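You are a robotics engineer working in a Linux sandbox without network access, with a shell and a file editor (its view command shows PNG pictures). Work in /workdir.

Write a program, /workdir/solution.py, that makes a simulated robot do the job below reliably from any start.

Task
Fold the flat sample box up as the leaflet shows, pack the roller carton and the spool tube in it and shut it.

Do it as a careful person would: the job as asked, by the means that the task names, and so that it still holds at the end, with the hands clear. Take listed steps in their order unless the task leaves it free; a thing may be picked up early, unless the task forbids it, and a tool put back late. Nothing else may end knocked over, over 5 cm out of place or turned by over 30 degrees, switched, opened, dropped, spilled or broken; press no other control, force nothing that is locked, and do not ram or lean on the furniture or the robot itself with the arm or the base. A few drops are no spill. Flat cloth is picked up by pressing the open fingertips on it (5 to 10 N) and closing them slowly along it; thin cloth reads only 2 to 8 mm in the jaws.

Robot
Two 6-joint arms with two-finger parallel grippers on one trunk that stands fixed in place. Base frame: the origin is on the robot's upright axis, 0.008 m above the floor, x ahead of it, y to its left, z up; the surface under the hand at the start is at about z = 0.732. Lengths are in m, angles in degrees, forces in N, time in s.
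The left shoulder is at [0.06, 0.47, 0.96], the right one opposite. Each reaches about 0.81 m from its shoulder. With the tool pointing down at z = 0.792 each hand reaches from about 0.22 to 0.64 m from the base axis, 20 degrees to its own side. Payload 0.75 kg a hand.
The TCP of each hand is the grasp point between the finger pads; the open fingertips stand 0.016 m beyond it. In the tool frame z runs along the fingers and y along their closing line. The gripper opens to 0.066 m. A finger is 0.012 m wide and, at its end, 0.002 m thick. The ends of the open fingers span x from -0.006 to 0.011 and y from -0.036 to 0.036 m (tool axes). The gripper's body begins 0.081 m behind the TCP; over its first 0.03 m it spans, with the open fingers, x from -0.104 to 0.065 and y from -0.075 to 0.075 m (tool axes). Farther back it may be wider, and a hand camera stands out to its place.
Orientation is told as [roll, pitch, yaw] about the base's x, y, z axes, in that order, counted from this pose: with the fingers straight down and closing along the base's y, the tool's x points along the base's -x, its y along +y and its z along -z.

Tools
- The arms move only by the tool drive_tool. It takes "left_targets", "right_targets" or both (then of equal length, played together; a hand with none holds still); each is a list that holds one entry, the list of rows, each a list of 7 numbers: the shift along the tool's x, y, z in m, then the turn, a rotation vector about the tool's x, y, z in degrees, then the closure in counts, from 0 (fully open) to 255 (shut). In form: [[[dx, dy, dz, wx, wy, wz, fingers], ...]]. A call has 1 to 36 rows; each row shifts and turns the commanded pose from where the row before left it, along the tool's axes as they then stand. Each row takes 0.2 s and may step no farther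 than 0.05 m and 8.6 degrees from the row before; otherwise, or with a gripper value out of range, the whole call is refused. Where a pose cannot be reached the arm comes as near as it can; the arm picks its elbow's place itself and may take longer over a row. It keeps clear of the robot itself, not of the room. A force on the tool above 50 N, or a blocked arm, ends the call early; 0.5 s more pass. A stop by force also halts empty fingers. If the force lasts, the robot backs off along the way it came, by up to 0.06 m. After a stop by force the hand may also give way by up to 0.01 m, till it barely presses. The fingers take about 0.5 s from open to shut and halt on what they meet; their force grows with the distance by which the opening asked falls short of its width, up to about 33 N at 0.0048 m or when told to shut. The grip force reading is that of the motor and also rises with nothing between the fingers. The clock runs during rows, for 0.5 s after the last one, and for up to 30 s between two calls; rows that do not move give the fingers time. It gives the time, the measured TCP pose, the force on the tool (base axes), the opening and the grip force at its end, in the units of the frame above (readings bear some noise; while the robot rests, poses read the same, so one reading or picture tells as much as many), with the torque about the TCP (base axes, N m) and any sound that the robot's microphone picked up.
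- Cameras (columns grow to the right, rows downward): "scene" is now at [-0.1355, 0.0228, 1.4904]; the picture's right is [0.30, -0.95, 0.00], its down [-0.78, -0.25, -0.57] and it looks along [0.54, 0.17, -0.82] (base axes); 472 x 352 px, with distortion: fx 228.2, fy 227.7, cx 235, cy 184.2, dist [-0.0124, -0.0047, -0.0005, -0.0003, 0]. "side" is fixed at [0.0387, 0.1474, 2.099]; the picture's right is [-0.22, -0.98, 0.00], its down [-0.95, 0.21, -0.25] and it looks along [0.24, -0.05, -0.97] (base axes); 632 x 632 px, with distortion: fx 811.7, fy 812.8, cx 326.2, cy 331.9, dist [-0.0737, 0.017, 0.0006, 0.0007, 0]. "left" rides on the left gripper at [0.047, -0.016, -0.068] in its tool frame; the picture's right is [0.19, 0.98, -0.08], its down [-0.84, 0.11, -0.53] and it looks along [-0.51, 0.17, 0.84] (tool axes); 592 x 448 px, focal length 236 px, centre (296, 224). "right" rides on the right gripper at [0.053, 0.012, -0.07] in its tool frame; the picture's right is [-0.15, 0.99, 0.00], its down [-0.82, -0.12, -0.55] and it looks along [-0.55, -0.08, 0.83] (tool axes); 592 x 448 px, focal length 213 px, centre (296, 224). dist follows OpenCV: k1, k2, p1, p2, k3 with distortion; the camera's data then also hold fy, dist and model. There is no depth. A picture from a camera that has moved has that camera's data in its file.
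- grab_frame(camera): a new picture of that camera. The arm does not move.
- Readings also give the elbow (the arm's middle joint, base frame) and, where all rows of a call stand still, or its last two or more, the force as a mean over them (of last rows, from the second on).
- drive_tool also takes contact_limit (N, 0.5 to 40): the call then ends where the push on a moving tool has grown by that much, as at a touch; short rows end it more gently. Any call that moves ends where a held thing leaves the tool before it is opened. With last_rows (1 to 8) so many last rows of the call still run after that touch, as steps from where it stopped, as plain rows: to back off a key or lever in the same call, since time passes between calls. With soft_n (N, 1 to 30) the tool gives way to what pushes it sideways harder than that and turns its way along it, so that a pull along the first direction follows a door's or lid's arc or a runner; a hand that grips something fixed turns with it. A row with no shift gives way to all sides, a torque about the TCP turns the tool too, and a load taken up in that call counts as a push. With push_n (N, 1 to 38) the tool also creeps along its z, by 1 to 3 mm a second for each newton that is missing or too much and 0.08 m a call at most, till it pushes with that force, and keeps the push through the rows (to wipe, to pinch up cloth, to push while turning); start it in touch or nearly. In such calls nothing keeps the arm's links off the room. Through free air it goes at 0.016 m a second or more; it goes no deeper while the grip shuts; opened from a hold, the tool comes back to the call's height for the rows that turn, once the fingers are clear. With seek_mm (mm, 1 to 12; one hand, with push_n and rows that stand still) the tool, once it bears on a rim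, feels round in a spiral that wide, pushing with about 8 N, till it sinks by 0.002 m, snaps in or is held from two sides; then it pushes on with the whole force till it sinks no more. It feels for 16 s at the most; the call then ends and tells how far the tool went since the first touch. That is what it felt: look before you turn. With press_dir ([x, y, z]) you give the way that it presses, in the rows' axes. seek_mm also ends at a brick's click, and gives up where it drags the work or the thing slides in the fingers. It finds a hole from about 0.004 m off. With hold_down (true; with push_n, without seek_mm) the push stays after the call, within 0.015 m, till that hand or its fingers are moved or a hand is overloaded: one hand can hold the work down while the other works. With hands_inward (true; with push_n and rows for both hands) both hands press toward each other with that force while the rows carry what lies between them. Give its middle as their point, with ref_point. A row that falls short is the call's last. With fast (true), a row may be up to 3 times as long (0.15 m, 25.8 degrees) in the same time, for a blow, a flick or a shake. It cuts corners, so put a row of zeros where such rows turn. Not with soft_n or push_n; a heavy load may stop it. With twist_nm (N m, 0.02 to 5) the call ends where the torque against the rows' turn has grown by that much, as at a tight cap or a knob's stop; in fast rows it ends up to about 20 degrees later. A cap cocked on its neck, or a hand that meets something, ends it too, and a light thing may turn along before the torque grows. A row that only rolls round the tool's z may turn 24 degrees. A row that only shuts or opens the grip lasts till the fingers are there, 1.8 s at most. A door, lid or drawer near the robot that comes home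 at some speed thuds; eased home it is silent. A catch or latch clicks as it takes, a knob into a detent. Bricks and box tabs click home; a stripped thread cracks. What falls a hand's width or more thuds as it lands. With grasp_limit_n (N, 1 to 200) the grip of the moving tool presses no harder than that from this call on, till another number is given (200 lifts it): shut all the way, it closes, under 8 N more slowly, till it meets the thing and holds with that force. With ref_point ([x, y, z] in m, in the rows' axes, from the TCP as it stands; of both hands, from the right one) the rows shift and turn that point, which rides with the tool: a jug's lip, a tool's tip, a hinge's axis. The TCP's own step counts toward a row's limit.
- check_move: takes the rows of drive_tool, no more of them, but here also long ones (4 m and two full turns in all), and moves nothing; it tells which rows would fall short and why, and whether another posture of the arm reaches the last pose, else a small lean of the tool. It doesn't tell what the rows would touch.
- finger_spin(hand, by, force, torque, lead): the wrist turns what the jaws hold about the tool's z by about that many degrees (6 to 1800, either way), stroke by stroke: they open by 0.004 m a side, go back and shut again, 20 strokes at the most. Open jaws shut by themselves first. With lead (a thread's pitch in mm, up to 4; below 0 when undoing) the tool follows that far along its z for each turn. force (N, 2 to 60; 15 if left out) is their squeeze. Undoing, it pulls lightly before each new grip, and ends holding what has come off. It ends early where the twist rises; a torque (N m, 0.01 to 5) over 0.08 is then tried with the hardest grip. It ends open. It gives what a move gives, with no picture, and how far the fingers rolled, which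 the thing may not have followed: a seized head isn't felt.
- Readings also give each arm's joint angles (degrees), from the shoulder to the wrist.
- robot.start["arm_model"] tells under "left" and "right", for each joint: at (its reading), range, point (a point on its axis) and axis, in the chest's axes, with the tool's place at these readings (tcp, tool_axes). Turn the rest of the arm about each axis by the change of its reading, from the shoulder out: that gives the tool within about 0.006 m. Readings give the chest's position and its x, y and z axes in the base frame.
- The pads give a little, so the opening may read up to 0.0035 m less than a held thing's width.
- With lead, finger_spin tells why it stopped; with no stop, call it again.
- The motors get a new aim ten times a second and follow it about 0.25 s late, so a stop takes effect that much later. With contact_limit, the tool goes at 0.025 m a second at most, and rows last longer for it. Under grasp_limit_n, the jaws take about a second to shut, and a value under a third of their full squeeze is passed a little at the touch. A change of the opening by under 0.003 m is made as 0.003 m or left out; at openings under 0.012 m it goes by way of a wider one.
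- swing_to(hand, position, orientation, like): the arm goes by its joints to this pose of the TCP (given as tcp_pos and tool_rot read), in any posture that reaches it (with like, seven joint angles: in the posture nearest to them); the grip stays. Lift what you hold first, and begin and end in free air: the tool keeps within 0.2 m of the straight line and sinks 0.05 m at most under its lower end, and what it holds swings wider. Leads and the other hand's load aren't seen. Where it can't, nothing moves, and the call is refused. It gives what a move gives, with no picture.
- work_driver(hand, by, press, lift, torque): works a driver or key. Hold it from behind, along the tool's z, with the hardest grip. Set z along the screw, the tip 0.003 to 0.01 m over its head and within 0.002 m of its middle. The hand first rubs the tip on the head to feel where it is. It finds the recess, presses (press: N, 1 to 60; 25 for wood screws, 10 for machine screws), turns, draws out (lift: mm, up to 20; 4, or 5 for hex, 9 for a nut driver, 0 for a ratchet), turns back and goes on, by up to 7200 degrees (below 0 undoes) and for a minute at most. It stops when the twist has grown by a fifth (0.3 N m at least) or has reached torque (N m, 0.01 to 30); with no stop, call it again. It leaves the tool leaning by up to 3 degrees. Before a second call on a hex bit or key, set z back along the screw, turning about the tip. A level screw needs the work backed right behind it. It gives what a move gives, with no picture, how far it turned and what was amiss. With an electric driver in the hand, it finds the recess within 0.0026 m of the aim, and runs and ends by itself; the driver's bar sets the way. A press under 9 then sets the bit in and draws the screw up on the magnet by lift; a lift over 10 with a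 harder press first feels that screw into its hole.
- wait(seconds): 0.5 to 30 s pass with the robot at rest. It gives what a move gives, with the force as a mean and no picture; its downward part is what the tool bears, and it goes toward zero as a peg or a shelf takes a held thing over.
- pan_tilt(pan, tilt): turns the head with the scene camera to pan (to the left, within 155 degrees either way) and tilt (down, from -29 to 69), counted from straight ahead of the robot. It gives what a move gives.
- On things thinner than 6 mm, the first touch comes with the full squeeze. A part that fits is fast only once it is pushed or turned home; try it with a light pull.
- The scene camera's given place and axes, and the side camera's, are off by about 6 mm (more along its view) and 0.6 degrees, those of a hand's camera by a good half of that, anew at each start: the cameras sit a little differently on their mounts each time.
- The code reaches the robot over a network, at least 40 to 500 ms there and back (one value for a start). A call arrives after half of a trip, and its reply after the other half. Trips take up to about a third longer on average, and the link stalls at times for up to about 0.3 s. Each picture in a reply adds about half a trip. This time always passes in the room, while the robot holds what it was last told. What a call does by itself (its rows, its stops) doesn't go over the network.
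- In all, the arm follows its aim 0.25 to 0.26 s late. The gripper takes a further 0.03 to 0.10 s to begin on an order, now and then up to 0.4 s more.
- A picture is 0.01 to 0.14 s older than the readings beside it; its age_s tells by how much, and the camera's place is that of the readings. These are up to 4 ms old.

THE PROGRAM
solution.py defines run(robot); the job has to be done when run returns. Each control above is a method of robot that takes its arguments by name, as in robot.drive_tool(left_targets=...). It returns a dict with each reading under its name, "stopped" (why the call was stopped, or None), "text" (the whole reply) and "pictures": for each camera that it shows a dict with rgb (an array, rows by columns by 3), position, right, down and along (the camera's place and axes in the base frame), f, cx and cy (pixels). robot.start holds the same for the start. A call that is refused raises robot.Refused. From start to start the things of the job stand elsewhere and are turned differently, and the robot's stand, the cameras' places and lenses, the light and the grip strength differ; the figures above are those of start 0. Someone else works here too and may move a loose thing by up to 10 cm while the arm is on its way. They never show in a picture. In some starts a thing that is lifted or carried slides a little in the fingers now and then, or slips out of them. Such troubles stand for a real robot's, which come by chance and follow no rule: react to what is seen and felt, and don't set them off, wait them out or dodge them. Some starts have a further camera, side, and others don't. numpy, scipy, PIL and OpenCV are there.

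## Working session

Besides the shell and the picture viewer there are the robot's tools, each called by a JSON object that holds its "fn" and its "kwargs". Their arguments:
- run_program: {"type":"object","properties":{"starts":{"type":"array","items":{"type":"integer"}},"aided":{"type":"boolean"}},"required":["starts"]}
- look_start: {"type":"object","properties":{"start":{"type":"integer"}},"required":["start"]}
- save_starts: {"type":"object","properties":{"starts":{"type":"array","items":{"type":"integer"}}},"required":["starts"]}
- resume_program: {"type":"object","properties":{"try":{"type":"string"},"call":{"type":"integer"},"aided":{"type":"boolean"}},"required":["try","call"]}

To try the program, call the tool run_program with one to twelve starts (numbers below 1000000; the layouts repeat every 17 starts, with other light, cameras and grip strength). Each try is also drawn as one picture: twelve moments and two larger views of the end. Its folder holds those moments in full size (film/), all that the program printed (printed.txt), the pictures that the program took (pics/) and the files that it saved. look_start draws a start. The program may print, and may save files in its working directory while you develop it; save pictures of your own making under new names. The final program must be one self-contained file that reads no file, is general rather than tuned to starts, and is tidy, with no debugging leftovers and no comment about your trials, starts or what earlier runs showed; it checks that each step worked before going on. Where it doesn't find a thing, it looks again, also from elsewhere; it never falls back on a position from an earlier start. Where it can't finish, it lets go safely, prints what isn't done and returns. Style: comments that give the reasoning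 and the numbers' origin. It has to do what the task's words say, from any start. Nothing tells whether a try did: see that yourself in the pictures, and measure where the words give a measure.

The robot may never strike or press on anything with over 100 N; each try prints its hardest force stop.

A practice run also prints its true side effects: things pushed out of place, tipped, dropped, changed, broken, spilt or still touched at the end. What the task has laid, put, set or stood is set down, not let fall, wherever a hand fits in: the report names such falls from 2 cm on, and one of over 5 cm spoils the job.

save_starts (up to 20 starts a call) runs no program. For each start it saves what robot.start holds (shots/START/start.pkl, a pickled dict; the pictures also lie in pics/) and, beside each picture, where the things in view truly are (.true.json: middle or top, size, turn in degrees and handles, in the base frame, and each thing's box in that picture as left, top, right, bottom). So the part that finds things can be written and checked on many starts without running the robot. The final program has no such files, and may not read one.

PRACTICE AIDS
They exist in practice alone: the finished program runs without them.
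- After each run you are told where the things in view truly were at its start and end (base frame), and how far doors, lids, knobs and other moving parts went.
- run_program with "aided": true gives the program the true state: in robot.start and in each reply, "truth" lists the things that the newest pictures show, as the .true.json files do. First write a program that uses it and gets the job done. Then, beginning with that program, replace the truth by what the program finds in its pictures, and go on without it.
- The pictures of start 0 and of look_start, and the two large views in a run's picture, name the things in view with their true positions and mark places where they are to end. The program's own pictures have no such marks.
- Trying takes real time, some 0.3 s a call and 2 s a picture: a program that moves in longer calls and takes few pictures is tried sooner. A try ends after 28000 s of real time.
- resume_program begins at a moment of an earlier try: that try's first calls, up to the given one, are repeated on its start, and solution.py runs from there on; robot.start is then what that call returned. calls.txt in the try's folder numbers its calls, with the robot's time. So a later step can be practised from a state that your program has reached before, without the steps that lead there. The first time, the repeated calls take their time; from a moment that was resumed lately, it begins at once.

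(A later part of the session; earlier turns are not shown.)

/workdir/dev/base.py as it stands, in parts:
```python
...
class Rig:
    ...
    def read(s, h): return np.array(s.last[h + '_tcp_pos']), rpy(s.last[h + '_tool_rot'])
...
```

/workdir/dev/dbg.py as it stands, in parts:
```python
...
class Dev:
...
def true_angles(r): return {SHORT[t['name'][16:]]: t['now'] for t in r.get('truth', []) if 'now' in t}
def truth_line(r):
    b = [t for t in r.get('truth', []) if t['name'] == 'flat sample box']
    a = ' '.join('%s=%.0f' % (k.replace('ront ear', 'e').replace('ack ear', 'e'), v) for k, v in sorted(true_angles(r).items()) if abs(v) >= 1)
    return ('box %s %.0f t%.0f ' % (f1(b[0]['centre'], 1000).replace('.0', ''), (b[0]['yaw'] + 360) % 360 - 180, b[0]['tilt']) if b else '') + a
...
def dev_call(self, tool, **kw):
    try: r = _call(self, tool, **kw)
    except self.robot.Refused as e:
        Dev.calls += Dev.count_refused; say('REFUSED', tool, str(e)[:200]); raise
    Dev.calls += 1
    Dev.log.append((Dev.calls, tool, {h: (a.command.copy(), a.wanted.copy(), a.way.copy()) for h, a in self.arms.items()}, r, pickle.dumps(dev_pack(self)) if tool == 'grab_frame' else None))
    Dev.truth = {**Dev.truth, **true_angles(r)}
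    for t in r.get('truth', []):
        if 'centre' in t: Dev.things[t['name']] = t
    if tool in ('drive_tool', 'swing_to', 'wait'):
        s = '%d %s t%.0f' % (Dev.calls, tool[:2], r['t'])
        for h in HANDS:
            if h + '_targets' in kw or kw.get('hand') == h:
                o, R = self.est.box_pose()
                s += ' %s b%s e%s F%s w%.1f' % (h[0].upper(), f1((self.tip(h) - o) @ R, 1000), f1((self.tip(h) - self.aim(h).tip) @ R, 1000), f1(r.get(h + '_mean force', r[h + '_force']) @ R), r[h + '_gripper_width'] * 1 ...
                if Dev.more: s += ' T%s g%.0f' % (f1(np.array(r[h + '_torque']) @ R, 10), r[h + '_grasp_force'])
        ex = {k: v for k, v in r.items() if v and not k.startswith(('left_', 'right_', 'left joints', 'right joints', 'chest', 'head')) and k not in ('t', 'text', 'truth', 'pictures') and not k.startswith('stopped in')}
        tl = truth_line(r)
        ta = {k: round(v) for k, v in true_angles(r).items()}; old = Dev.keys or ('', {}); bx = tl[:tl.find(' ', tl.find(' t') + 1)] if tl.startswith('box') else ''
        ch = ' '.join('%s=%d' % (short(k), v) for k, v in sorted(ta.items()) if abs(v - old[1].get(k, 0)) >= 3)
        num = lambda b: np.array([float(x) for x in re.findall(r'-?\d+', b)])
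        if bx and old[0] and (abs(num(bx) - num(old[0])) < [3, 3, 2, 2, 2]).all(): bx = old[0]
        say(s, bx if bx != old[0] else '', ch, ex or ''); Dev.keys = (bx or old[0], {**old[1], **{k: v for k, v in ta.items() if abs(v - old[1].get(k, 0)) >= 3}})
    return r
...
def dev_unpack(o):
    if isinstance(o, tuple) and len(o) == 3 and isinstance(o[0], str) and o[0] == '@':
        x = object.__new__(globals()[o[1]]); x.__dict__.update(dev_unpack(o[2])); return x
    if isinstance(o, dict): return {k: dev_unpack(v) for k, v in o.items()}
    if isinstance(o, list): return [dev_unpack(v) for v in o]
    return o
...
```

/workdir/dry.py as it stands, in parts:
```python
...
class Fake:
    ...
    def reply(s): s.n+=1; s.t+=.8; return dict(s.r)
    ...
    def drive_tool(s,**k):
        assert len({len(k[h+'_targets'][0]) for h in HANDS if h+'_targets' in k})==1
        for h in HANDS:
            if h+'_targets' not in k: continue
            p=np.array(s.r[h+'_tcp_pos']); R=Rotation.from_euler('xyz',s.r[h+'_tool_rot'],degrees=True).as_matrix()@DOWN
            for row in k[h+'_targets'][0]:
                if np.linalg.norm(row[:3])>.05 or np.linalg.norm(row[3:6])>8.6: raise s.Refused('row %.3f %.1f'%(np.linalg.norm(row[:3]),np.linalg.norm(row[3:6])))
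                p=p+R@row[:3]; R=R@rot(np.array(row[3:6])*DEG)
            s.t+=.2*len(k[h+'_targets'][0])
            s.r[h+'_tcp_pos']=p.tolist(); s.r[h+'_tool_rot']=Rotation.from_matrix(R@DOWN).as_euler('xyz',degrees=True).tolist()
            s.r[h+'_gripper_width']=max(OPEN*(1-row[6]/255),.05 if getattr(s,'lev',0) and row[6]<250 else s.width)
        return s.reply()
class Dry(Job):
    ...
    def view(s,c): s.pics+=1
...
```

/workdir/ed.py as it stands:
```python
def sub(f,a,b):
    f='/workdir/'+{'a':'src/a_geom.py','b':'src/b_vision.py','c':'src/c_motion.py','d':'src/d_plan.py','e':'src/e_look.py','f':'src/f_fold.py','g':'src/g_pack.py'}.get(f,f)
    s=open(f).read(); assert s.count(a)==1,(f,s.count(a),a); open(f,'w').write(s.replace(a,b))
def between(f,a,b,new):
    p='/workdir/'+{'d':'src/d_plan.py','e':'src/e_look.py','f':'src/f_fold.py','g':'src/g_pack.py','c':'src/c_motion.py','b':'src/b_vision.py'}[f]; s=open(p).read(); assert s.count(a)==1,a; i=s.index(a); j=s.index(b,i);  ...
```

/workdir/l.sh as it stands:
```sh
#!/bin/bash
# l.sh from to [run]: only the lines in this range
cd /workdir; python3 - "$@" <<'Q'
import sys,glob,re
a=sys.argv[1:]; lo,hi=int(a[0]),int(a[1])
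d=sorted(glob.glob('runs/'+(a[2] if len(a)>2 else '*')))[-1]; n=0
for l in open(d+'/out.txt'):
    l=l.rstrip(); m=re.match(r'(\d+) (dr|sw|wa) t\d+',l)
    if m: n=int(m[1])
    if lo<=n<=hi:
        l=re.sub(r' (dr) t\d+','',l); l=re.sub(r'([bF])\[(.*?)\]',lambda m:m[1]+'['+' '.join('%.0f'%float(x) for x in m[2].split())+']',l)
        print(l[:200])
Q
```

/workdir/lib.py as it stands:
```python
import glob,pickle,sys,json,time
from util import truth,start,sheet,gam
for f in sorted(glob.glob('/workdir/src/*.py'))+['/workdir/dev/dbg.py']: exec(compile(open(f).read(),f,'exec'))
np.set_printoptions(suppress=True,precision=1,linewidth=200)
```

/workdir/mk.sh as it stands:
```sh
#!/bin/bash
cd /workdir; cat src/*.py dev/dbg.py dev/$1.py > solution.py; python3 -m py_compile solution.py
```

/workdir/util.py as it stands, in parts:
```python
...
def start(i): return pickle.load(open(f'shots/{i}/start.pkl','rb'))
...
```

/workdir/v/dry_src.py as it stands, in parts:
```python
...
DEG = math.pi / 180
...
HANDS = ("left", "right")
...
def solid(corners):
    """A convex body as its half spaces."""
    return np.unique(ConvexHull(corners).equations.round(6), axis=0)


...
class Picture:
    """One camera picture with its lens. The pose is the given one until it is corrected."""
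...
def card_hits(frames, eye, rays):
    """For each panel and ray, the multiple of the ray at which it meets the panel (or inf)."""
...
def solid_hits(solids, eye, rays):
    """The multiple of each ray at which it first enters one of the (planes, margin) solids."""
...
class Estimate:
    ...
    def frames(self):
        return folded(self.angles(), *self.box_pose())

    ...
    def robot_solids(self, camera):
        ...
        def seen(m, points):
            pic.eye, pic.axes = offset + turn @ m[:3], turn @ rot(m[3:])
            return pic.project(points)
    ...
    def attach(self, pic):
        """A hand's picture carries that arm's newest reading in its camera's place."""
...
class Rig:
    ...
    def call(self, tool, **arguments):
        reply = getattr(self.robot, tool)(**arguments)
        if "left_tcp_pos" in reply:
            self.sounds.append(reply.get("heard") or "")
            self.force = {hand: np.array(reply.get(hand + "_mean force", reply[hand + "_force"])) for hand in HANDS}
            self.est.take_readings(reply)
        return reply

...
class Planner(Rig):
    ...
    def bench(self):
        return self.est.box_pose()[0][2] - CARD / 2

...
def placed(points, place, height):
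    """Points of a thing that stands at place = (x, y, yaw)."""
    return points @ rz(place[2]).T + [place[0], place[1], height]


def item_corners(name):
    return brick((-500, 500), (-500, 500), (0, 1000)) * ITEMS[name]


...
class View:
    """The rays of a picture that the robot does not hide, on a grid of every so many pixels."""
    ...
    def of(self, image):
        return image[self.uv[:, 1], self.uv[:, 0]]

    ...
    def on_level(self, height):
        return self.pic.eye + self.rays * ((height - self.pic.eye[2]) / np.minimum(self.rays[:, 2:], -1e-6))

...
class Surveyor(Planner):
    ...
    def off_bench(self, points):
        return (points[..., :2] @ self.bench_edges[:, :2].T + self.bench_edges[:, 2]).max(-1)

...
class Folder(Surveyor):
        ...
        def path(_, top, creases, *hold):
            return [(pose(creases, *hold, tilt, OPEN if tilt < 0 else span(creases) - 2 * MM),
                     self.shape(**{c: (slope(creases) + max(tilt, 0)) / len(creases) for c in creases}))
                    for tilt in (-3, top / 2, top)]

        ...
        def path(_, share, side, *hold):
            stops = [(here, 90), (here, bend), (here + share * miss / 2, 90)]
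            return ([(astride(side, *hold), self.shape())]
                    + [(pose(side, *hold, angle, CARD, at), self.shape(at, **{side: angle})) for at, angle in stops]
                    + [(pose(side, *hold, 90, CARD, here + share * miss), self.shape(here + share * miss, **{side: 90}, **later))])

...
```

```bash
cd /workdir && python3 - <<'E'
from ed import *
sub('dev/dbg.py',"('t', 'text', 'truth', 'pictures')","('t', 'text', 'truth', 'pictures', 'stops so far')")
sub('dev/dbg.py',"        tl = truth_line(r)\n","        if 'held thing' in str(ex.get('stopped')): s += ' LEFT' + ex.pop('stopped')[14:17]\n        tl = truth_line(r)\n")
import re,glob
for f in glob.glob('runs/042*/out.txt'):
    s=open(f).read()
    s=re.sub(r"(, )?'stops so far': '[^']*'",'',s).replace('{}','')
    s=re.sub(r"\{'stopped': 'stopped in row (\d+) \(\w+ hand\): the held thing[^}]*\}",r'LEFT \1',s)
    open(f,'w').write(s)
E
cat > sum.py <<'E'
import sys,glob,re,os
ds=sorted(glob.glob('/workdir/runs/*')); n=int(sys.argv[1]) if len(sys.argv)>1 else 1
for d in ds[-n:]:
    if not os.path.exists(d+'/out.txt'): print(d,'no log'); continue
    o='== '+d.split('/')[-1]; c=0
    for l in open(d+'/out.txt'):
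        l=l.rstrip(); m=re.match(r'(\d+) (dr|sw|wa) t\d+',l)
        if m:
            c=int(m[1])
            if '{' in l: o+=' <%d %s>'%(c,l[l.index('{')+1:][:70].replace("'",''))
        elif l.startswith('CHECKPOINT'): o+=' %s:%s'%(l.split()[1],l.split()[3])
        elif l.startswith('  plan'):
            if re.search(r'=-([3-9]|\d\d)',l.split('|')[-1]): o+='\n  %d %s'%(c,l.strip())
        elif l.startswith('  item'):
            if 'False' in l: o+=' ['+' '.join(l.split()[1:7])+']'
        elif l.startswith(('STEP','   fit','SystemError','EXC ^','      ')): pass
        elif l.strip(): o+='\n  '+l[:200]
    print(o if len(o)<1200 else o[:900]+' ... '+o[-300:])
E
./l.sh 222 233 042_start0; grep -a "^226" runs/042_start0/out.txt | cut -c100-700
```

```text
222 L b[-87 108 30] e[-3.3 -0.5 1.2] F[-3 4 2] w2.0  side-=92
223 L b[-61 47 30] e[-1.9 0.1 0.0] F[-2 3 1] w1.8  fe-=130 side-=88
224 wa t518
225 L b[-51 76 27] e[-3.1 -2.7 1.7] F[2 -5 -2] w2.0  fe-=84 side-=92
226 L b[-51 76 27] e[-20.3 -5.4 -45.1] F[-1 0 1] w23.9  fe-=76 side-=76 {'left hand out of reach, approached as far as the arm can': "row 1 (row 1: the arm can't take that pose from this posture; shor
227 L b[-18 98 162] e[-17.2 -1.1 -50.0] F[3 -3 -0] w66.0
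   fit left 0.86 [-0.8 -3.8 1.0] -0.5
   fit scene 0.84 [-0.7 -3.2 1.0] -0.5
230 R b[3 -190 50] e[-1.7 -0.4 -1.9] F[-0 0 -3] w40.0
231 wa t529
CHECKPOINT 6 042_start0 231 t529
STEP 6 fold up the front wall
  plan lever up the inner left 40 ('top', 'inner') -1 0 0 |  0s
232 R b[-163 -300 242] e[1.5 -0.3 -3.3] F[1 2 0] w66.0
233 L b[-21 126 4] e[-17.3 -20.5 -13.6] F[-2 2 1] w66.0   {'stopped': 'stopped in row 27 (left hand): the force on the tool passed its limit at 71 N (the readings are from after the stop); the command
MISHAP 233 stopped in row 27 (left hand): the force on the tool passed its limit at 71 N (the readings are from after the stop); the commanded pose is now the me @ raise_front>lever>travel>drive
hand out of reach, approached as far as the arm can': "row 1 (row 1: the arm can't take that pose from this posture; short by 0.0 m and 3.0 degrees)"}
```

```bash
cd /workdir && cat > q.py <<'E'
"""q.py run call... : raw replies"""
import sys,pickle,numpy as np
log=pickle.load(open('/workdir/runs/%s/log.pkl'%sys.argv[1],'rb'))
for e in log:
    if str(e[0]) in sys.argv[2:]:
        r=e[3]; print(e[0],e[1],{h:(np.degrees(v[0]).round(1).tolist(),r.get(h+'_joint angles')) for h,v in e[2].items()})
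        if '-t' in sys.argv: print([l[:300] for l in r['text'].split('\n') if not l.startswith(('left_','right_','chest','head','truth'))])
E
python3 q.py 042_start0 223 225; python3 q.py 042_start0 226 -t; grep -a "plan bend the front ear-" runs/042_start0/out.txt; python3 - <<'E'
import pickle
s=pickle.load(open('/workdir/shots/0/start.pkl','rb'))
m=s['arm_model']['left']; print([(j['range']) for j in (m['joints'] if 'joints' in m else [v for v in m.values() if isinstance(v,dict)])])
E
grep -al "out of reach" runs/*/out.txt
```

```text
223 drive_tool {'left': ([-58.3, 59.9, 56.0, -4.1, 77.1, -17.1], [58.3, 49.2, 0.0, 67.9, 4.4, 77.3, 17.4]), 'right': ([42.0, 45.8, 92.6, 2.5, 41.9, 26.1], [42.2, 34.3, 0.0, 103.8, 2.7, 41.9, 26.0])}
225 drive_tool {'left': ([-48.7, 53.1, 70.0, -19.5, 67.4, -51.4], [49.4, 43.7, 0.0, 81.0, 19.0, 67.8, 49.1]), 'right': ([42.0, 45.8, 92.6, 2.5, 41.9, 26.1], [42.2, 34.3, 0.0, 103.8, 2.7, 41.9, 26.0])}
226 drive_tool {'left': ([-47.0, 49.6, 65.4, -18.1, 75.2, -52.4], [49.3, 43.6, 0.0, 81.2, 19.4, 67.7, 48.6]), 'right': ([42.0, 45.8, 92.6, 2.5, 41.9, 26.1], [42.2, 34.3, 0.0, 103.8, 2.7, 41.9, 26.0])}
['t: 521.8', "left hand out of reach, approached as far as the arm can: row 1 (row 1: the arm can't take that pose from this posture; short by 0.0 m and 3.0 degrees)", "left joints allow a turn about the tool's z of: [220.0, -120.0]"]
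  plan bend the front ear- left -1 (-116, 105, -15) {'side-': (95, 88)} |  0s
  plan bend the front ear- left -1 (-116, 105, -15) {'side-': (95, 88)} |  0s
[]
runs/010_start15/out.txt
runs/011_start15/out.txt
runs/042_start0/out.txt
```

```bash
cd /workdir && cat t23.py; python3 t23.py 042_start0 042_start2 042_start3 042_start5 042_start7 042_start9 | cut -c1-620
```

```text
import pickle,sys,glob
from lib import *
for d in sys.argv[1:]:
    d=sorted(glob.glob('runs/'+d))[-1]
    last=None; T={}; print(d,end=': ')
    for c,tool,_,r,_ in pickle.load(open(d+'/log.pkl','rb')):
        T.update(true_angles(r)); v=tuple(round(T.get(k,0)) for k in ('front','top','inner'))
        if last is None or max(abs(np.subtract(v,last)))>1 or r.get('heard'): print('%d:%d/%d/%d%s'%(c,*v,'!' if r.get('heard') else ''),end=' '); last=v
    print()
runs/042_start0: 1:0/0/0 245:0/4/42 246:0/0/20 273:95/15/53 274:52/2/27 286:41/1/26 295:23/1/26 297:21/1/26 301:25/1/26 302:27/1/26 304:21/1/26 306:19/1/26 311:33/1/26 329:21/1/26 331:33/1/26 338:22/1/26 341:19/1/26 344:22/1/26 346:25/1/26 347:19/1/26 354:32/1/26 368:20/1/26 370:32/1/26 378:26/1/26 380:23/1/26 385:22/-1/22 386:24/-1/22 388:19/-1/22 395:31/-1/22 
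runs/042_start2: 1:0/0/0 264:0/0/6 276:0/6/45 277:0/2/27 278:0/0/22 292:95/14/55 293:51/2/28 305:49/1/28 311:88/16/122 312:88/15/126 313:90/34/129 314:90/37/128 315:90/40/127 317:91/59/120 320:51/31/72 345:48/31/72 351:86/40/105 353:91/57/122 355:90/60/120 360:51/33/72 385:48/33/71 391:86/36/76 392:80/34/83 393:91/16/102 395:91/22/97 396:91/24/96 397:91/26/95 398:91/30/91 399:91/32/89 400:51/32/72 425:48/32/72 431:86/41/104 432:86/43/104 433:91/58/122 435:91/59/120 440:51/33/72 
runs/042_start3: 1:0/0/0 240:0/12/38 241:0/4/22 242:0/3/17 255:95/17/51 256:51/6/26 257:49/5/25 274:88/86/63 275:88/89/57 276:90/67/112 280:90/77/103 281:90/81/100! 291:90/89/90 319:90/75/104 395:90/73/106 
runs/042_start5: 1:0/0/0 266:0/-1/22 285:0/5/62 286:0/1/62 287:0/1/37 288:0/0/34 309:0/8/75 310:0/4/58 311:0/0/40 321:0/4/83 322:0/4/63 323:0/0/46 337:5/0/46 362:0/0/46 365:0/10/98 366:0/6/83 367:4/1/54 374:0/1/54 377:0/9/106 378:1/5/90 379:4/1/60 386:1/1/60 389:0/9/112 390:1/5/97 391:5/1/64 451:8/1/64 454:6/1/64 458:4/1/64 
runs/042_start7: 1:0/0/0 185:-2/0/1 186:0/0/0 240:0/10/40 241:0/1/18 258:95/15/52 259:52/2/27 271:50/1/26 277:87/75/68 278:90/77/63 279:90/68/112 283:90/78/102 294:90/88/91! 
runs/042_start9: 1:0/0/0 183:-2/0/1 184:0/0/0 238:0/0/4 250:0/7/39 251:0/2/24 252:0/0/18 266:95/21/48 267:50/8/24 268:48/8/23 285:87/86/55 286:88/88/55 287:90/69/111 290:90/80/101! 302:90/89/90 351:90/78/101 
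```

```bash
cd /workdir
python3 t23.py 01[3-9]_start15 020_start15 021_start15 032_start15 033_start14 035_start7 035_start9 2>&1 | cut -c1-400; ls runs | head -24 | tr '\n' ' '; grep -n "def raise_front" -A42 src_032/f_fold.py | cut -c1-170
```

```text
runs/019_start15: 165:-1/6/9 172:94/26/45 173:94/26/47 174:52/12/24 183:50/12/24 190:77/13/26 191:90/18/35 192:91/23/42 193:91/29/48 195:91/42/51 198:91/63/58 199:89/79/57 200:87/81/54 201:87/83/50 202:87/82/48 204:89/83/52 205:88/92/53 207:88/93/56 208:89/95/64 209:89/89/73 212:52/53/40 
runs/020_start15: 179:51/12/24 190:78/14/26 191:90/20/37 192:91/24/44 193:91/29/48 195:91/45/53 196:90/74/54 197:87/86/53 199:87/85/48 200:87/87/46 203:88/94/53 204:90/66/114 208:50/48/59 
runs/021_start15: 179:51/12/24 190:78/14/26 191:90/20/36 192:91/24/44 193:91/29/48 195:91/46/52 196:90/72/53 197:87/86/52 199:87/85/48 200:87/86/46 203:88/94/53 204:90/67/113 208:90/72/108 209:90/80/100! 
runs/032_start15: 1:0/0/0 141:2/0/0 148:0/0/0 172:-2/1/1 173:0/0/0 224:0/18/29 225:0/5/10 236:96/23/44 238:46/10/22 239:44/9/21 257:87/88/50 258:88/89/53 259:90/70/110 262:90/72/108 264:90/82/98! 275:90/89/90 
runs/033_start14: 1:0/0/0 240:0/21/25 241:0/6/8 252:94/27/46 254:45/14/28 255:43/12/24 273:87/88/48 274:88/90/52 275:90/68/112 278:90/73/107 279:90/80/100! 290:89/90/90 
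runs/035_start7: 1:0/0/0 243:0/12/34 244:0/2/12 257:95/18/52 259:47/7/27 260:45/7/26 280:87/80/63 281:89/83/58 282:90/68/112 285:90/77/103 286:90/80/100! 297:90/89/90 350:90/81/98 
runs/035_start9: 1:0/0/0 258:-2/0/1 259:0/0/0 311:0/13/32 312:0/2/12 326:95/19/51 328:47/7/26 340:45/7/25 346:87/72/69 347:87/76/66 348:90/68/112 351:90/72/108 353:90/74/107 372:90/84/95! 
002_start16 003_start14 003_start16 005_start15 006_start15 007_start15 008_start15 009_start15 010_start15 011_start15 012_start15 013_start15 014_start15 015_start15 016_start15 017_start15 018_start15 019_start15 020_start15 021_start15 022_start15 023_start15 024_start15 025_start15 260:    def raise_front(self):
261-        """One finger gets under the inner wall's edge and walks the whole front up."""
262-        hand, edge = "left", PANELS["inner"][3][:, 1].max() / MM - 3
263-        self.bring(self.station(MIDWAY))
264-        for _ in range(3):
265-            if self.est.angle("front") + self.rolled() < 14:
266-                self.lever(["top", "inner"], 53)
267-
268-        def shape(wall, roll, tilt):
269-            return self.shape(front=wall, top=roll / 2, inner=roll / 2)
270-
271-        def pose(flip, heading, wall, roll, tilt):
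272-            R, t = folded({"front": wall * DEG, "top": roll * DEG / 2, "inner": roll * DEG / 2})["inner"]
273-            # Until the panel is steeper than the finger, its edge rides on the finger's face.
274-            slope = max(wall + roll, 90 - tilt) * DEG
275-            rim = R @ [0, edge, -1.5] + t / MM
276-            point = rim - min(14, (rim[2] - 0.5) / math.sin(slope)) * rx(slope) @ EY
277-            axes = rz(heading * DEG) @ rx(-tilt * DEG) @ aimed(-EZ, flip * EY)
278-            frame = self.est.frames()["bottom"]
279-            push = R[:, 2] * min(wall / 8, 2.5 + 3.5 * (wall + roll > 125)) - R[:, 1] * max(3 - wall / 15, 0)
280-            return on_panel(frame, point, axes, 0.026, flip).but(push=frame[0] @ push)
281-
282-        def first():
283-            return self.est.angle("front"), self.rolled(), 45
284-        stages = [(10, 22, 45), (20, 28, 45), (35, 32, 45), (50, 32, 45), (65, 32, 40), (80, 32, 35), (90, 35, 30),
285-                  (90, 50, 25), (90, 70, 20), (90, 85, 15)]
286-        _, *grip = self.choose(
287-            "raise the front wall", itertools.product([hand], FLIPS, (0, -20, 20)),
288-            lambda _, *grip: [(pose(*grip, *s), shape(*s)) for s in [first()] + stages[1::2]],
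289-            ("bottom", "front", "top", "inner", "front ear+", "front ear-"), dislike=lambda _, flip, heading: abs(heading) / 100)
290-        outward = self.est.box_pose()[1][:, 1]
291-        self.travel(hand, pose(*grip, *first()).but(0.025 * outward + 0.02 * EZ))
292-        self.hold_down("right", (-25, -35, -45), 25, pose(*grip, *stages[-1]))
293-        self.look(*HANDS)
294-        self.move(0.03, **{hand: [pose(*grip, *first()).but(k * outward) for k in (0.022, 0)]})
295-        path = [pose(*grip, wall, max(roll, self.rolled()), tilt) for wall, roll, tilt in stages if wall > self.est.angle("front")]
296-        for crease, angle in (("front", 48), ("top", 20), ("inner", 20)):
297-            self.est.expect(crease, angle, 8)
298-        self.move(0.05, rest=15, **{hand: path})
299-        self.move(0.06, **{hand: [p.but() for p in path[::-1][:8]]})
300-        self.withdraw(hand)
301-        self.withdraw("right", 0.07)
302-        self.take_turn(hand)
```

```bash
cd /workdir && ./l.sh 272 274 042_start0; echo; ./l.sh 291 293 042_start2;  ./l.sh 306 317 042_start2 | grep -v "fit\|plan"; echo;  ./l.sh 254 256 042_start3; ./l.sh 274 276 042_start3; echo; ./l.sh 263 278 042_start2 | grep -v "fit scene"
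```

```text
272 L b[11 158 13] e[7.6 14.3 -0.4] F[-12 23 25] w35.9
273 L b[4 32 66] e[1.0 -1.6 4.9] F[-2 2 13] w35.2  front=95 fe+=108 fe-=108 inner=53 side-=73 top=15
274 L b[5 112 64] e[1.5 -1.5 1.3] F[0 -1 1] w35.8  front=52 fe+=75 fe-=76 inner=27 top=2

291 L b[5 143 15] e[1.2 1.9 1.4] F[-2 2 2] w34.9
292 L b[4 31 66] e[1.1 -2.5 5.0] F[-2 1 12] w36.2  front=95 fe+=107 fe-=109 inner=55 side+=74 top=14
293 L b[4 114 64] e[0.6 0.5 1.7] F[1 -0 1] w37.2  front=51 fe+=76 fe-=76 inner=28 top=2
306 R b[124 -53 15] e[1.4 -1.1 0.7] F[-4 -3 1] w1.9 box [401 -42 737] 0 t1
307 R b[86 -26 11] e[-0.5 -2.6 -2.9] F[-2 -0 9] w1.9
308 L b[-76 130 74] e[1.7 2.5 0.3] F[-2 3 1] w66.0
311 L b[-81 56 32] e[-3.7 -1.2 0.7] F[-2 0 2] w66.0 box [400 -46 736] 0 t0 front=88 fe+=89 fe-=89 inner=122 side-=88 top=16
312 L b[-51 67 27] e[-0.4 -0.3 2.0] F[2 -6 2] w36.2 box [399 -42 736] -2 t0 inner=126
313 L b[-51 70 27] e[-0.2 -4.5 11.0] F[1 -3 8] w16.4  inner=129 top=34
314 R b[87 -25 11] e[0.4 -2.3 -2.9] F[6 6 3] w2.0 box [399 -45 736] -1 t0 top=37
315 L b[-50 70 27] e[-0.0 -4.8 10.9] F[1 -2 13] w15.2  top=40
316 L b[-50 69 27] e[-0.1 -4.9 10.8] F[-0 0 18] w15.0  inner=126
317 L b[-52 74 10] e[-2.0 -0.7 -6.1] F[2 -2 12] w12.2  front=91 inner=120 top=59

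254 L b[7 163 13] e[3.2 18.7 -0.1] F[-22 27 25] w36.7
255 L b[4 30 66] e[0.7 -3.5 5.0] F[1 -2 12] w35.7  front=95 fe+=107 fe-=110 inner=51 top=17
256 L b[3 114 63] e[-0.3 -0.5 0.2] F[-0 -0 1] w36.3  front=51 fe+=76 fe-=76 inner=26 top=6
274 L b[-83 58 28] e[-5.4 0.9 -3.7] F[2 -6 1] w65.9 box [421 -42 751] 8 t0 front=88 fe+=89 fe-=89 inner=63 side-=89 top=86
275 L b[-53 68 23] e[-2.3 1.3 -1.9] F[2 -7 2] w35.3 box [420 -36 751] 5 t0 inner=57 top=89
276 L b[-53 71 25] e[-2.7 -3.0 8.7] F[-1 -1 8] w10.4 box [421 -40 751] 7 t0 inner=112 top=67

263 L b[-2 149 0] e[1.2 4.3 -0.6] F[-1 2 22] w61.0
264 L b[-3 136 15] e[0.1 0.4 -4.6] F[-1 5 21] w41.8 box [361 6 736] 0 t0 inner=6
265 L b[-4 142 9] e[-1.0 0.0 -2.4] F[4 -4 0] w44.4
266 L b[-3 146 20] e[0.5 -0.4 0.7] F[3 -5 -3] w65.6 box [362 0 736] 0 t0
267 L b[-3 130 67] e[0.3 1.8 0.2] F[0 -0 -3] w65.6
268 L b[-62 93 201] e[-0.3 1.0 -1.0] F[2 -4 0] w65.6
   fit left 0.83 [-1.8 -5.7 0.2] 0.3
  plan lever up the inner left 40 ('top', 'inner') -1 0 0 |  0s
271 L b[-3 146 23] e[0.6 -0.3 -0.3] F[-2 3 0] w65.6
   fit left 0.74 [-2.8 -6.2 0.1] 0.0
273 L b[-2 145 0] e[1.8 -1.5 0.1] F[2 -1 13] w65.6
274 L b[-2 148 0] e[1.9 2.8 -0.3] F[-0 1 6] w60.6
275 L b[-2 147 1] e[1.6 2.2 -0.6] F[-1 2 23] w60.2
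276 L b[-1 140 17] e[2.0 4.5 -2.7] F[-4 10 24] w46.0  inner=45 top=6
277 L b[-3 144 10] e[0.4 2.0 -1.9] F[3 -4 -0] w43.9 box [361 -6 736] 1 t0 inner=27 top=2
278 L b[-3 146 20] e[0.2 -0.5 -0.0] F[3 -4 -2] w65.9 box [362 -14 736] 1 t0 inner=22
```

```bash
cd /workdir && ./l.sh 297 341 042_start7 | grep -v "fit scene\| sw " | cut -c1-150; echo; ./l.sh 297 304 042_start3 | cut -c1-150; echo; ./l.sh 307 315 042_start9 | cut -c1-150
```

```text
297 L b[-104 505 241] e[2.6 -1.1 1.0] F[3 -0 0] w63.6
298 R b[2 -273 18] e[-0.9 -2.0 1.4] F[-3 -1 1] w63.8
   fit right 1.00 [3.8 -3.5 2.7] -0.2
300 R b[3 -271 -1] e[-0.4 -0.2 -0.8] F[-1 0 5] w63.6
301 R b[3 -272 -1] e[-0.4 -2.5 -0.9] F[-3 -2 7] w60.9
302 R b[3 -272 -1] e[-0.5 -2.8 -1.7] F[-0 -1 20] w60.9
303 R b[1 -259 15] e[-2.0 2.0 -4.6] F[-0 -3 21] w43.0
304 R b[1 -264 9] e[-2.3 2.2 -2.6] F[4 4 1] w45.1 box [405 -38 737] 3 t0
305 R b[2 -271 18] e[-1.0 0.3 -0.7] F[3 2 -2] w65.9 box [406 -34 737] 3 t0
306 R b[2 -256 64] e[-1.4 -2.2 -2.1] F[-0 0 -2] w65.9
307 R b[-11 -173 214] e[-1.0 -1.1 -1.8] F[0 0 -2] w65.9
   fit right 0.76 [3.4 -3.1 2.6] -0.3
  plan lever up the flap right 40 ('flap',) -1 0 0 |  0s
310 R b[4 -273 18] e[0.6 -1.7 1.0] F[1 0 1] w65.9
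   fit right 1.00 [3.0 -2.9 2.6] -0.1
312 R b[2 -273 -1] e[-1.4 -2.0 -1.1] F[-3 -1 8] w65.9
313 R b[2 -274 -1] e[-1.3 -5.0 -1.5] F[-4 -3 9] w61.3
314 R b[2 -274 -1] e[-1.1 -4.9 -2.0] F[-3 -3 24] w60.7
315 R b[1 -262 16] e[-2.0 -1.6 -4.5] F[-3 -4 23] w44.7
316 R b[2 -266 9] e[-1.5 0.7 -3.4] F[3 1 1] w42.8
317 R b[3 -270 19] e[-0.1 1.0 -0.5] F[4 2 -3] w65.9 box [407 -27 737] 4 t0
318 R b[3 -256 65] e[-0.8 -2.6 -2.1] F[0 -0 -3] w65.9
319 R b[-10 -173 213] e[0.2 -0.6 -2.3] F[0 0 -2] w65.9
   fit right 0.75 [3.1 -3.5 2.6] -1.1
  plan lever up the flap right 40 ('flap',) -1 0 0 |  0s
322 R b[5 -271 19] e[1.6 -0.4 1.2] F[1 0 1] w65.9
   fit right 1.00 [3.0 -3.6 2.5] -0.8
324 R b[3 -272 -0] e[-0.3 -0.6 -0.7] F[0 0 6] w65.9
325 R b[3 -273 -1] e[0.0 -3.6 -1.4] F[-4 -2 10] w61.1
326 R b[3 -273 -0] e[0.0 -3.6 -2.0] F[-2 -2 23] w60.9
327 R b[2 -261 15] e[-1.5 -0.2 -5.2] F[0 -3 20] w42.2  flap=7
328 R b[2 -265 9] e[-1.2 1.4 -3.4] F[4 2 1] w43.9
329 R b[3 -270 18] e[-0.2 1.1 -1.8] F[4 2 -3] w65.7 box [407 -22 737] 3 t0
330 R b[3 -255 64] e[-0.2 -0.8 -2.5] F[-0 -0 -3] w65.7
331 R b[-11 -172 215] e[-0.6 0.1 -1.0] F[1 0 -2] w65.7
   fit right 0.76 [3.8 -3.9 2.5] -0.2
  plan raise the back right 1 -10 | bench=8 0s
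  plan hold the box down left -10 90 35 | other hand=12 0s
334 R b[-223 -263 240] e[1.3 0.9 -1.0] F[2 2 0] w65.7
335 L b[0 27 52] e[0.5 -0.1 0.6] F[-2 3 1] w39.7
   fit left 0.92 [5.0 -3.4 2.5] -0.2
337 L b[3 -7 2] e[3.1 0.2 0.0] F[2 -1 16] w39.7
338 R b[-12 -317 9] e[-3.5 2.4 -0.2] F[-10 -2 14] w26.5
   fit left 0.00 [5.4 -3.0 2.5] -0.3 fe-=95(90)
   fit right 0.84 [4.9 -3.2 2.5] -0.1 fe-=95(90)
341 R b[-9 -315 11] e[-0.7 -43.3 -10.2] F[-2 1 1] w27.7   {'stopped': 'stopped in row 7 (right hand): the force on the tool passed its limit at 56 N (
MISHAP 341 stopped in row 7 (right hand): the force on the tool passed its limit at 56 N (the readings are from after the stop); the commanded pose is

297 R b[5 -271 -1] e[1.8 -0.0 -0.7] F[-1 1 6] w65.7
298 R b[5 -273 -1] e[1.9 -3.4 -1.0] F[-2 -2 6] w60.6
299 R b[5 -273 -1] e[1.6 -3.6 -2.2] F[1 -1 20] w60.8
300 R b[5 -262 16] e[1.2 -1.4 -3.3] F[2 -4 22] w50.0  flap=57
301 R b[3 -269 8] e[-0.5 -2.1 -3.5] F[1 0 2] w44.8 box [420 -36 751] 6 t0 flap=26 LEFT 4
302 L b[-84 511 231] e[1.3 -0.9 1.2] F[1 -0 -3] w65.0 R b[1 -264 8] e[-2.4 2.3 -3.3] F[4 1 -2] w44.5 box [419 -31 751] 6 t0
303 R b[4 -269 22] e[1.1 2.1 3.0] F[3 2 -4] w65.9 box [419 -28 751] 6 t0
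304 R b[6 -253 70] e[2.3 0.7 3.2] F[0 -1 -2] w65.9

308 R b[4 -270 -0] e[0.9 1.1 -0.3] F[2 1 12] w66.0
309 R b[4 -271 -0] e[0.7 -2.0 -0.5] F[1 -1 4] w61.0
310 R b[3 -272 -1] e[-0.1 -2.2 -1.6] F[1 -1 21] w61.0
311 R b[2 -261 15] e[-1.9 0.1 -4.2] F[-1 -4 22] w44.7
312 R b[1 -264 9] e[-2.5 2.7 -3.0] F[4 3 0] w42.8
313 R b[4 -267 20] e[0.1 3.6 0.8] F[2 2 -1] w66.0 box [404 -33 743] 3 t0
314 R b[2 -255 65] e[-1.7 -0.6 -1.0] F[0 -0 -3] w66.0
315 R b[-6 -182 211] e[-0.2 1.0 0.4] F[1 1 -2] w66.0
   fit right 0.75 [0.5 -1.4 -1.7] -0.4
   fit scene 0.83 [0.5 -0.4 -1.7] -0.5
  plan lever up the flap right 40 ('flap',) -1 0 0 |  0s
```

```bash
cd /workdir && ./l.sh 317 331 042_start3 | cut -c1-170; cat show.py | head -20; python3 show.py 042_start3 322-327
```

```text
317 R b[-7 -276 20] e[1.6 -4.2 -1.0] F[2 -1 -3] w22.4  flap=32
318 R b[-7 -273 21] e[1.4 -1.8 -0.2] F[3 -1 0] w1.9  flap=48
319 R b[-6 -32 197] e[2.4 -3.2 -1.1] F[-3 -6 -6] w1.7  back=80 be+=89 be-=89 flap=1 inner=104 lid=29 top=75
320 wa t751
321 R b[-7 -168 179] e[2.1 -2.5 -3.0] F[8 3 -2] w1.7  back=41 be+=84 be-=84 flap=9
322 R b[-18 -177 229] e[-0.9 1.3 -0.7] F[0 0 -2] w29.8  lid=26
323 R b[-14 -201 214] e[-0.2 -0.2 0.5] F[-4 -1 -1] w65.7
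   fit right 0.46 [0.9 19.2 -0.7] -0.4 back=50(41) flap=23(9) inner=90(104) lid=6(26) top=88(75)
   fit scene 0.56 [-0.6 15.4 -0.7] -0.3 back=47(41) flap=20(9) inner=90(104) lid=11(26) top=88(75)
326 R b[29 -174 217] e[0.0 -0.4 0.4] F[-5 -3 -1] w65.7
   fit right 0.50 [-4.6 18.5 -0.8] -0.3 back=47(41) flap=20(9) inner=90(104) lid=10(26) side+=82(88) top=88(75)
   fit scene 0.55 [-1.8 15.1 -0.7] -0.3 be-=88(84) flap=17(9) inner=88(104) lid=15(26) side+=82(88) top=87(75)
329 R b[-57 -224 194] e[0.1 0.8 -2.4] F[3 1 -0] w65.7
   fit right 0.40 [-4.4 21.3 -0.8] 1.1 flap=19(9) inner=90(104) lid=16(26) top=88(75)
   fit scene 0.52 [-2.9 17.2 -0.8] 1.3 flap=19(9) inner=89(104) lid=16(26) top=87(75)
MISHAP 331 the box cannot be made out @ raise_back>inspect
import sys,glob,cv2
from util import sheet
d=sorted(glob.glob('/workdir/runs/'+(sys.argv[1] if len(sys.argv)>1 and sys.argv[1]!='-' else '')+'*'))[-1]
fs=sorted(glob.glob(d+'/o*.jpg'))
if len(sys.argv)>2:
    sel=[]
    for a in sys.argv[2:]:
        lo,hi=(list(map(int,a.split('-')))*2)[:2]; sel+=[f for f in fs if lo<=int(f.split('/o')[-1].split('_')[0])<=hi]
    fs=sel
n=len(fs); print(d,n); sheet([cv2.imread(f) for f in fs],'/workdir/v/a.png',*((n,592) if n<3 else (2,592) if n==4 else (3,480) if n<=9 else (4,400)))
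/workdir/runs/042_start3 3
```

View /workdir/v/a.png

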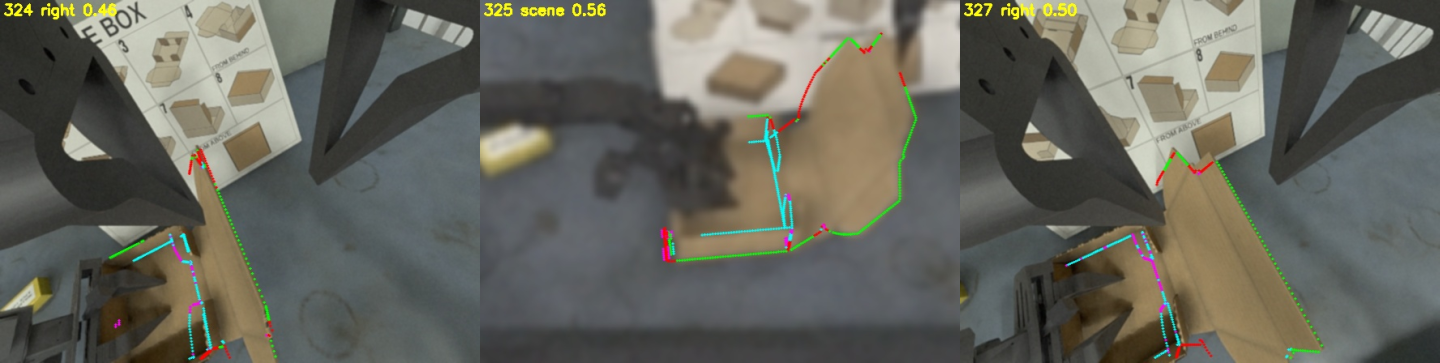

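```bash
cd /workdir && ./l.sh 448 456 042_start9 | cut -c1-170; python3 show.py 042_start9 451 470
```

```text
448 wa t1118
CHECKPOINT 10 042_start9 448 t1118
STEP 10 pack the roller carton
  plan carry the roller carton left (-1, 0, 0, 0) 0 0 |  0s
449 R b[-147 -297 238] e[1.4 0.8 -0.7] F[-0 0 -2] w65.8
450 L b[147 247 95] e[1.0 -0.1 1.1] F[-5 2 0] w65.0
  item 451 rolle left False 0.82 0.18 [-1.0 1.8] -4
452 L b[-129 466 237] e[-0.5 0.5 -1.8] F[2 -0 0] w65.0
  item 453 rolle scene True 0.70 1.03 [1.7 0.0] 6
  plan carry the roller carton left (-1, 0, 0, 0) 0 0 |  0s
454 L b[149 244 93] e[-0.2 -2.3 -1.4] F[-4 2 0] w65.0
  item 455 rolle left False 0.85 0.15 [1.7 0.0] 6
456 L b[-128 467 237] e[0.4 0.9 -1.5] F[2 -0 0] w65.0
  item 457 rolle scene True 0.69 1.03 [1.7 0.0] 6
  plan carry the roller carton left (-1, 0, 0, 0) 0 0 |  0s
/workdir/runs/042_start9 2
```

View /workdir/v/a.png

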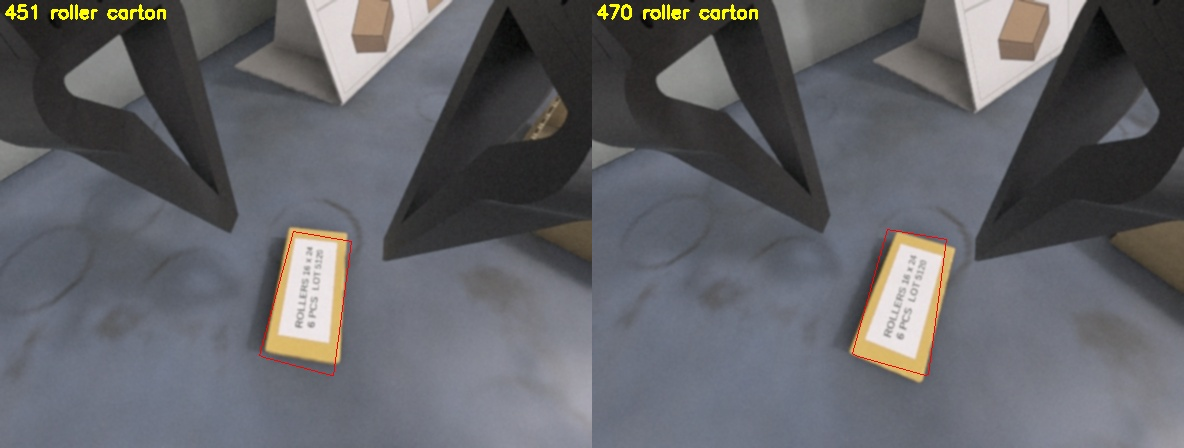

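```bash
cd /workdir && cat items_db.py; python3 items_db.py; cat > t24.py <<'E'
from lib import *
import os; os.chdir('/tmp'); Dev.out=open('/dev/null','w')
db=pickle.load(open('/workdir/items.pkl','rb')); seen=set()
for (d,c),(n,pics,st,T) in db.items():
    job=dev_unpack(pickle.loads(st)); cam,=pics; pic=Picture(cam,pics[cam]); job.est.attach(pic)
    if n!='rolle' or (d[9:],cam) in seen and c not in(451,): continue
    seen.add((d[9:],cam))
    t=T['roller carton']; view=View(pic,job.est.robot_solids(cam),2); place=np.array([*t['centre'][:2],t['yaw']*DEG])
    on=np.isfinite(solid_hits([(solid(placed(item_corners('roller carton'),place,t['centre'][2]-.01)),0)],pic.eye,view.rays))
    card=np.isfinite(card_hits(job.est.frames(),pic.eye,view.rays).min(0)); bench=(job.off_bench(view.on_level(job.bench()))<-.015)&~card
    red,yel=-np.diff(np.log(view.of(pic.rgb)+4)).T; L=view.of(pic.light)
    b=[np.median(v[bench]) for v in (red,yel,L)]
    if on.sum()<10: continue
    y=on&(yel>np.percentile(yel[on],70))
    f=lambda m:' '.join('%5.2f'%(np.median(v[m])-k) for v,k in zip((red,yel,L),b)) if m.sum() else '-'
    print(d[9:],c,cam[0],'| carton',f(y),'| card',card.sum(),f(card),'| c95',f(card&(yel>np.percentile(yel[card],90))) if card.sum() else '')
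E
python3 t24.py
```

```text
# collects all pictures used by find_item in aided runs -> items.pkl
import glob,re,pickle,os
db=pickle.load(open('items.pkl','rb')) if os.path.exists('items.pkl') else {}
for d in sorted(glob.glob('runs/*')):
    if not os.path.exists(d+'/log.pkl') or any(k[0]==d for k in db) or d<'runs/032': continue
    want={int(m[1]):m[2] for m in re.finditer(r'  item (\d+) (\w+)',open(d+'/out.txt').read())}
    if not want: continue
    T={}; L=pickle.load(open(d+'/log.pkl','rb'))
    for i,(c,tool,_,r,st) in enumerate(L):
        for t in r.get('truth',[]):
            if 'centre' in t: T[t['name']]=t
        if c in want and 'roller carton' in T and 'spool tube' in T: db[d,c]=(want[c],r['pictures'],st,dict(T))
pickle.dump(db,open('items.pkl','wb')); print(len(db))
153
start15 16 s | carton  0.25  0.96  0.11 | card 1009  0.26  0.31  0.58 | c95  0.29  0.33  0.41
start15 370 l | carton  0.24  1.36  0.41 | card 0 - | c95 
start0 16 s | carton  0.18  0.72  0.26 | card 1300  0.23  0.38  0.42 | c95  0.26  0.42 -0.12
start2 32 s | carton  0.22  0.66  0.26 | card 488  0.21  0.37  0.27 | c95  0.22  0.40  0.14
start2 48 l | carton  0.23  1.02  0.40 | card 1245  0.22  0.36  0.00 | c95  0.23  0.37 -0.08
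start5 18 l | carton  0.21  0.81  0.40 | card 12132  0.30  0.30  0.37 | c95  0.31  0.32  0.31
start3 17 s | carton  0.14  0.53  0.40 | card 926  0.23  0.40  0.39 | c95  0.24  0.43  0.37
start3 32 l | carton  0.15  1.02  0.59 | card 0 - | c95 
start7 17 s | carton  0.19  0.65  0.17 | card 891  0.22  0.38  0.49 | c95  0.24  0.40  0.39
start7 407 l | carton  0.22  0.92  0.52 | card 69  0.23  0.33  0.44 | c95  0.23  0.36  0.09
start7 422 r | carton  0.21  0.93  0.53 | card 22515  0.25  0.40  0.10 | c95  0.23  0.90  0.39
start9 17 s | carton  0.25  0.67  0.34 | card 1484  0.20  0.40  0.35 | c95  0.20  0.44  0.22
start9 32 l | carton  0.27  0.81  0.56 | card 8627  0.19  0.37  0.37 | c95  0.19  0.38  0.33
start9 451 l | carton  0.25  0.79  0.44 | card 0 - | c95 
```

```bash
cd /workdir
cat > t25.py <<'E'
import pickle,sys,glob
from lib import *
for d in sorted(glob.glob('runs/'+sys.argv[1]+'*')):
    last=None; T={}; print(d[9:],end=': ')
    for c,tool,_,r,_ in pickle.load(open(d+'/log.pkl','rb')):
        T.update(true_angles(r)); v=tuple(round(T.get(k,0)) for k in sys.argv[2].split(','))
        if last is None: last=v
        if max(abs(np.subtract(v,last)))>3:
            if len(sys.argv)>3: print('%d:%s'%(c,'/'.join(map(str,v))),end=' ')
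            else:
                k=np.argmax(abs(np.subtract(v,last))); w=min(r[h+'_gripper_width'] for h in HANDS)*1000 if 'left_force' in r else 99
                print('%d%s'%(v[k],'(w%.0f)'%w if 10<w<60 else '')+'+-'[k],end=' ')
                if min(v)>70: break
            last=v
    print()
E
python3 t25.py 042 side+,side-; grep -c "plan lever up the side" runs/042*/out.txt
```

```text
start0: 41(w45)+ 22(w44)+ 64(w45)+ 41(w43)+ 33+ 83+ 126+ 89+ 74(w45)+ 89+ 74(w40)+ 17(w44)- 62(w44)- 45(w43)- 39(w43)- 32- 88- 
start2: 41(w46)+ 20(w43)+ 63(w43)+ 48(w41)+ 43(w41)+ 32+ 87+ 130+ 90+ 76(w46)+ 90+ 76(w40)+ 44(w44)- 25(w44)- 21- 67(w43)- 46(w41)- 35- 81- 
start3: 51(w54)+ 23(w46)+ 74(w44)+ 48(w43)+ 39+ 88+ 128+ 90+ 76(w45)+ 89+ 76(w40)+ 47(w52)- 21(w44)- 67(w44)- 44(w42)- 34- 79- 
start5: 43(w45)- 26(w44)- 20(w44)- 60(w40)- 55(w43)- 36(w42)- 30- 87- 130- 91- 77(w45)- 18(w41)+ 62(w45)+ 42(w44)+ 32+ 88+ 
start7: 48(w52)- 21(w45)- 68(w44)- 45(w42)- 36- 80- 122- 90- 71(w44)- 89- 71(w40)- 88- 71(w40)- 50(w54)+ 22(w45)+ 71(w45)+ 
start9: 4(w42)- 44(w45)- 25(w44)- 20(w43)- 65(w43)- 51(w41)- 44(w40)- 34- 76- 128- 90- 75(w46)- 14(w42)+ 55(w43)+ 36(w44)+ 28+ 83+ 
runs/042_start0/out.txt:6
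runs/042_start2/out.txt:6
runs/042_start3/out.txt:4
runs/042_start5/out.txt:5
runs/042_start7/out.txt:4
runs/042_start9/out.txt:5
```

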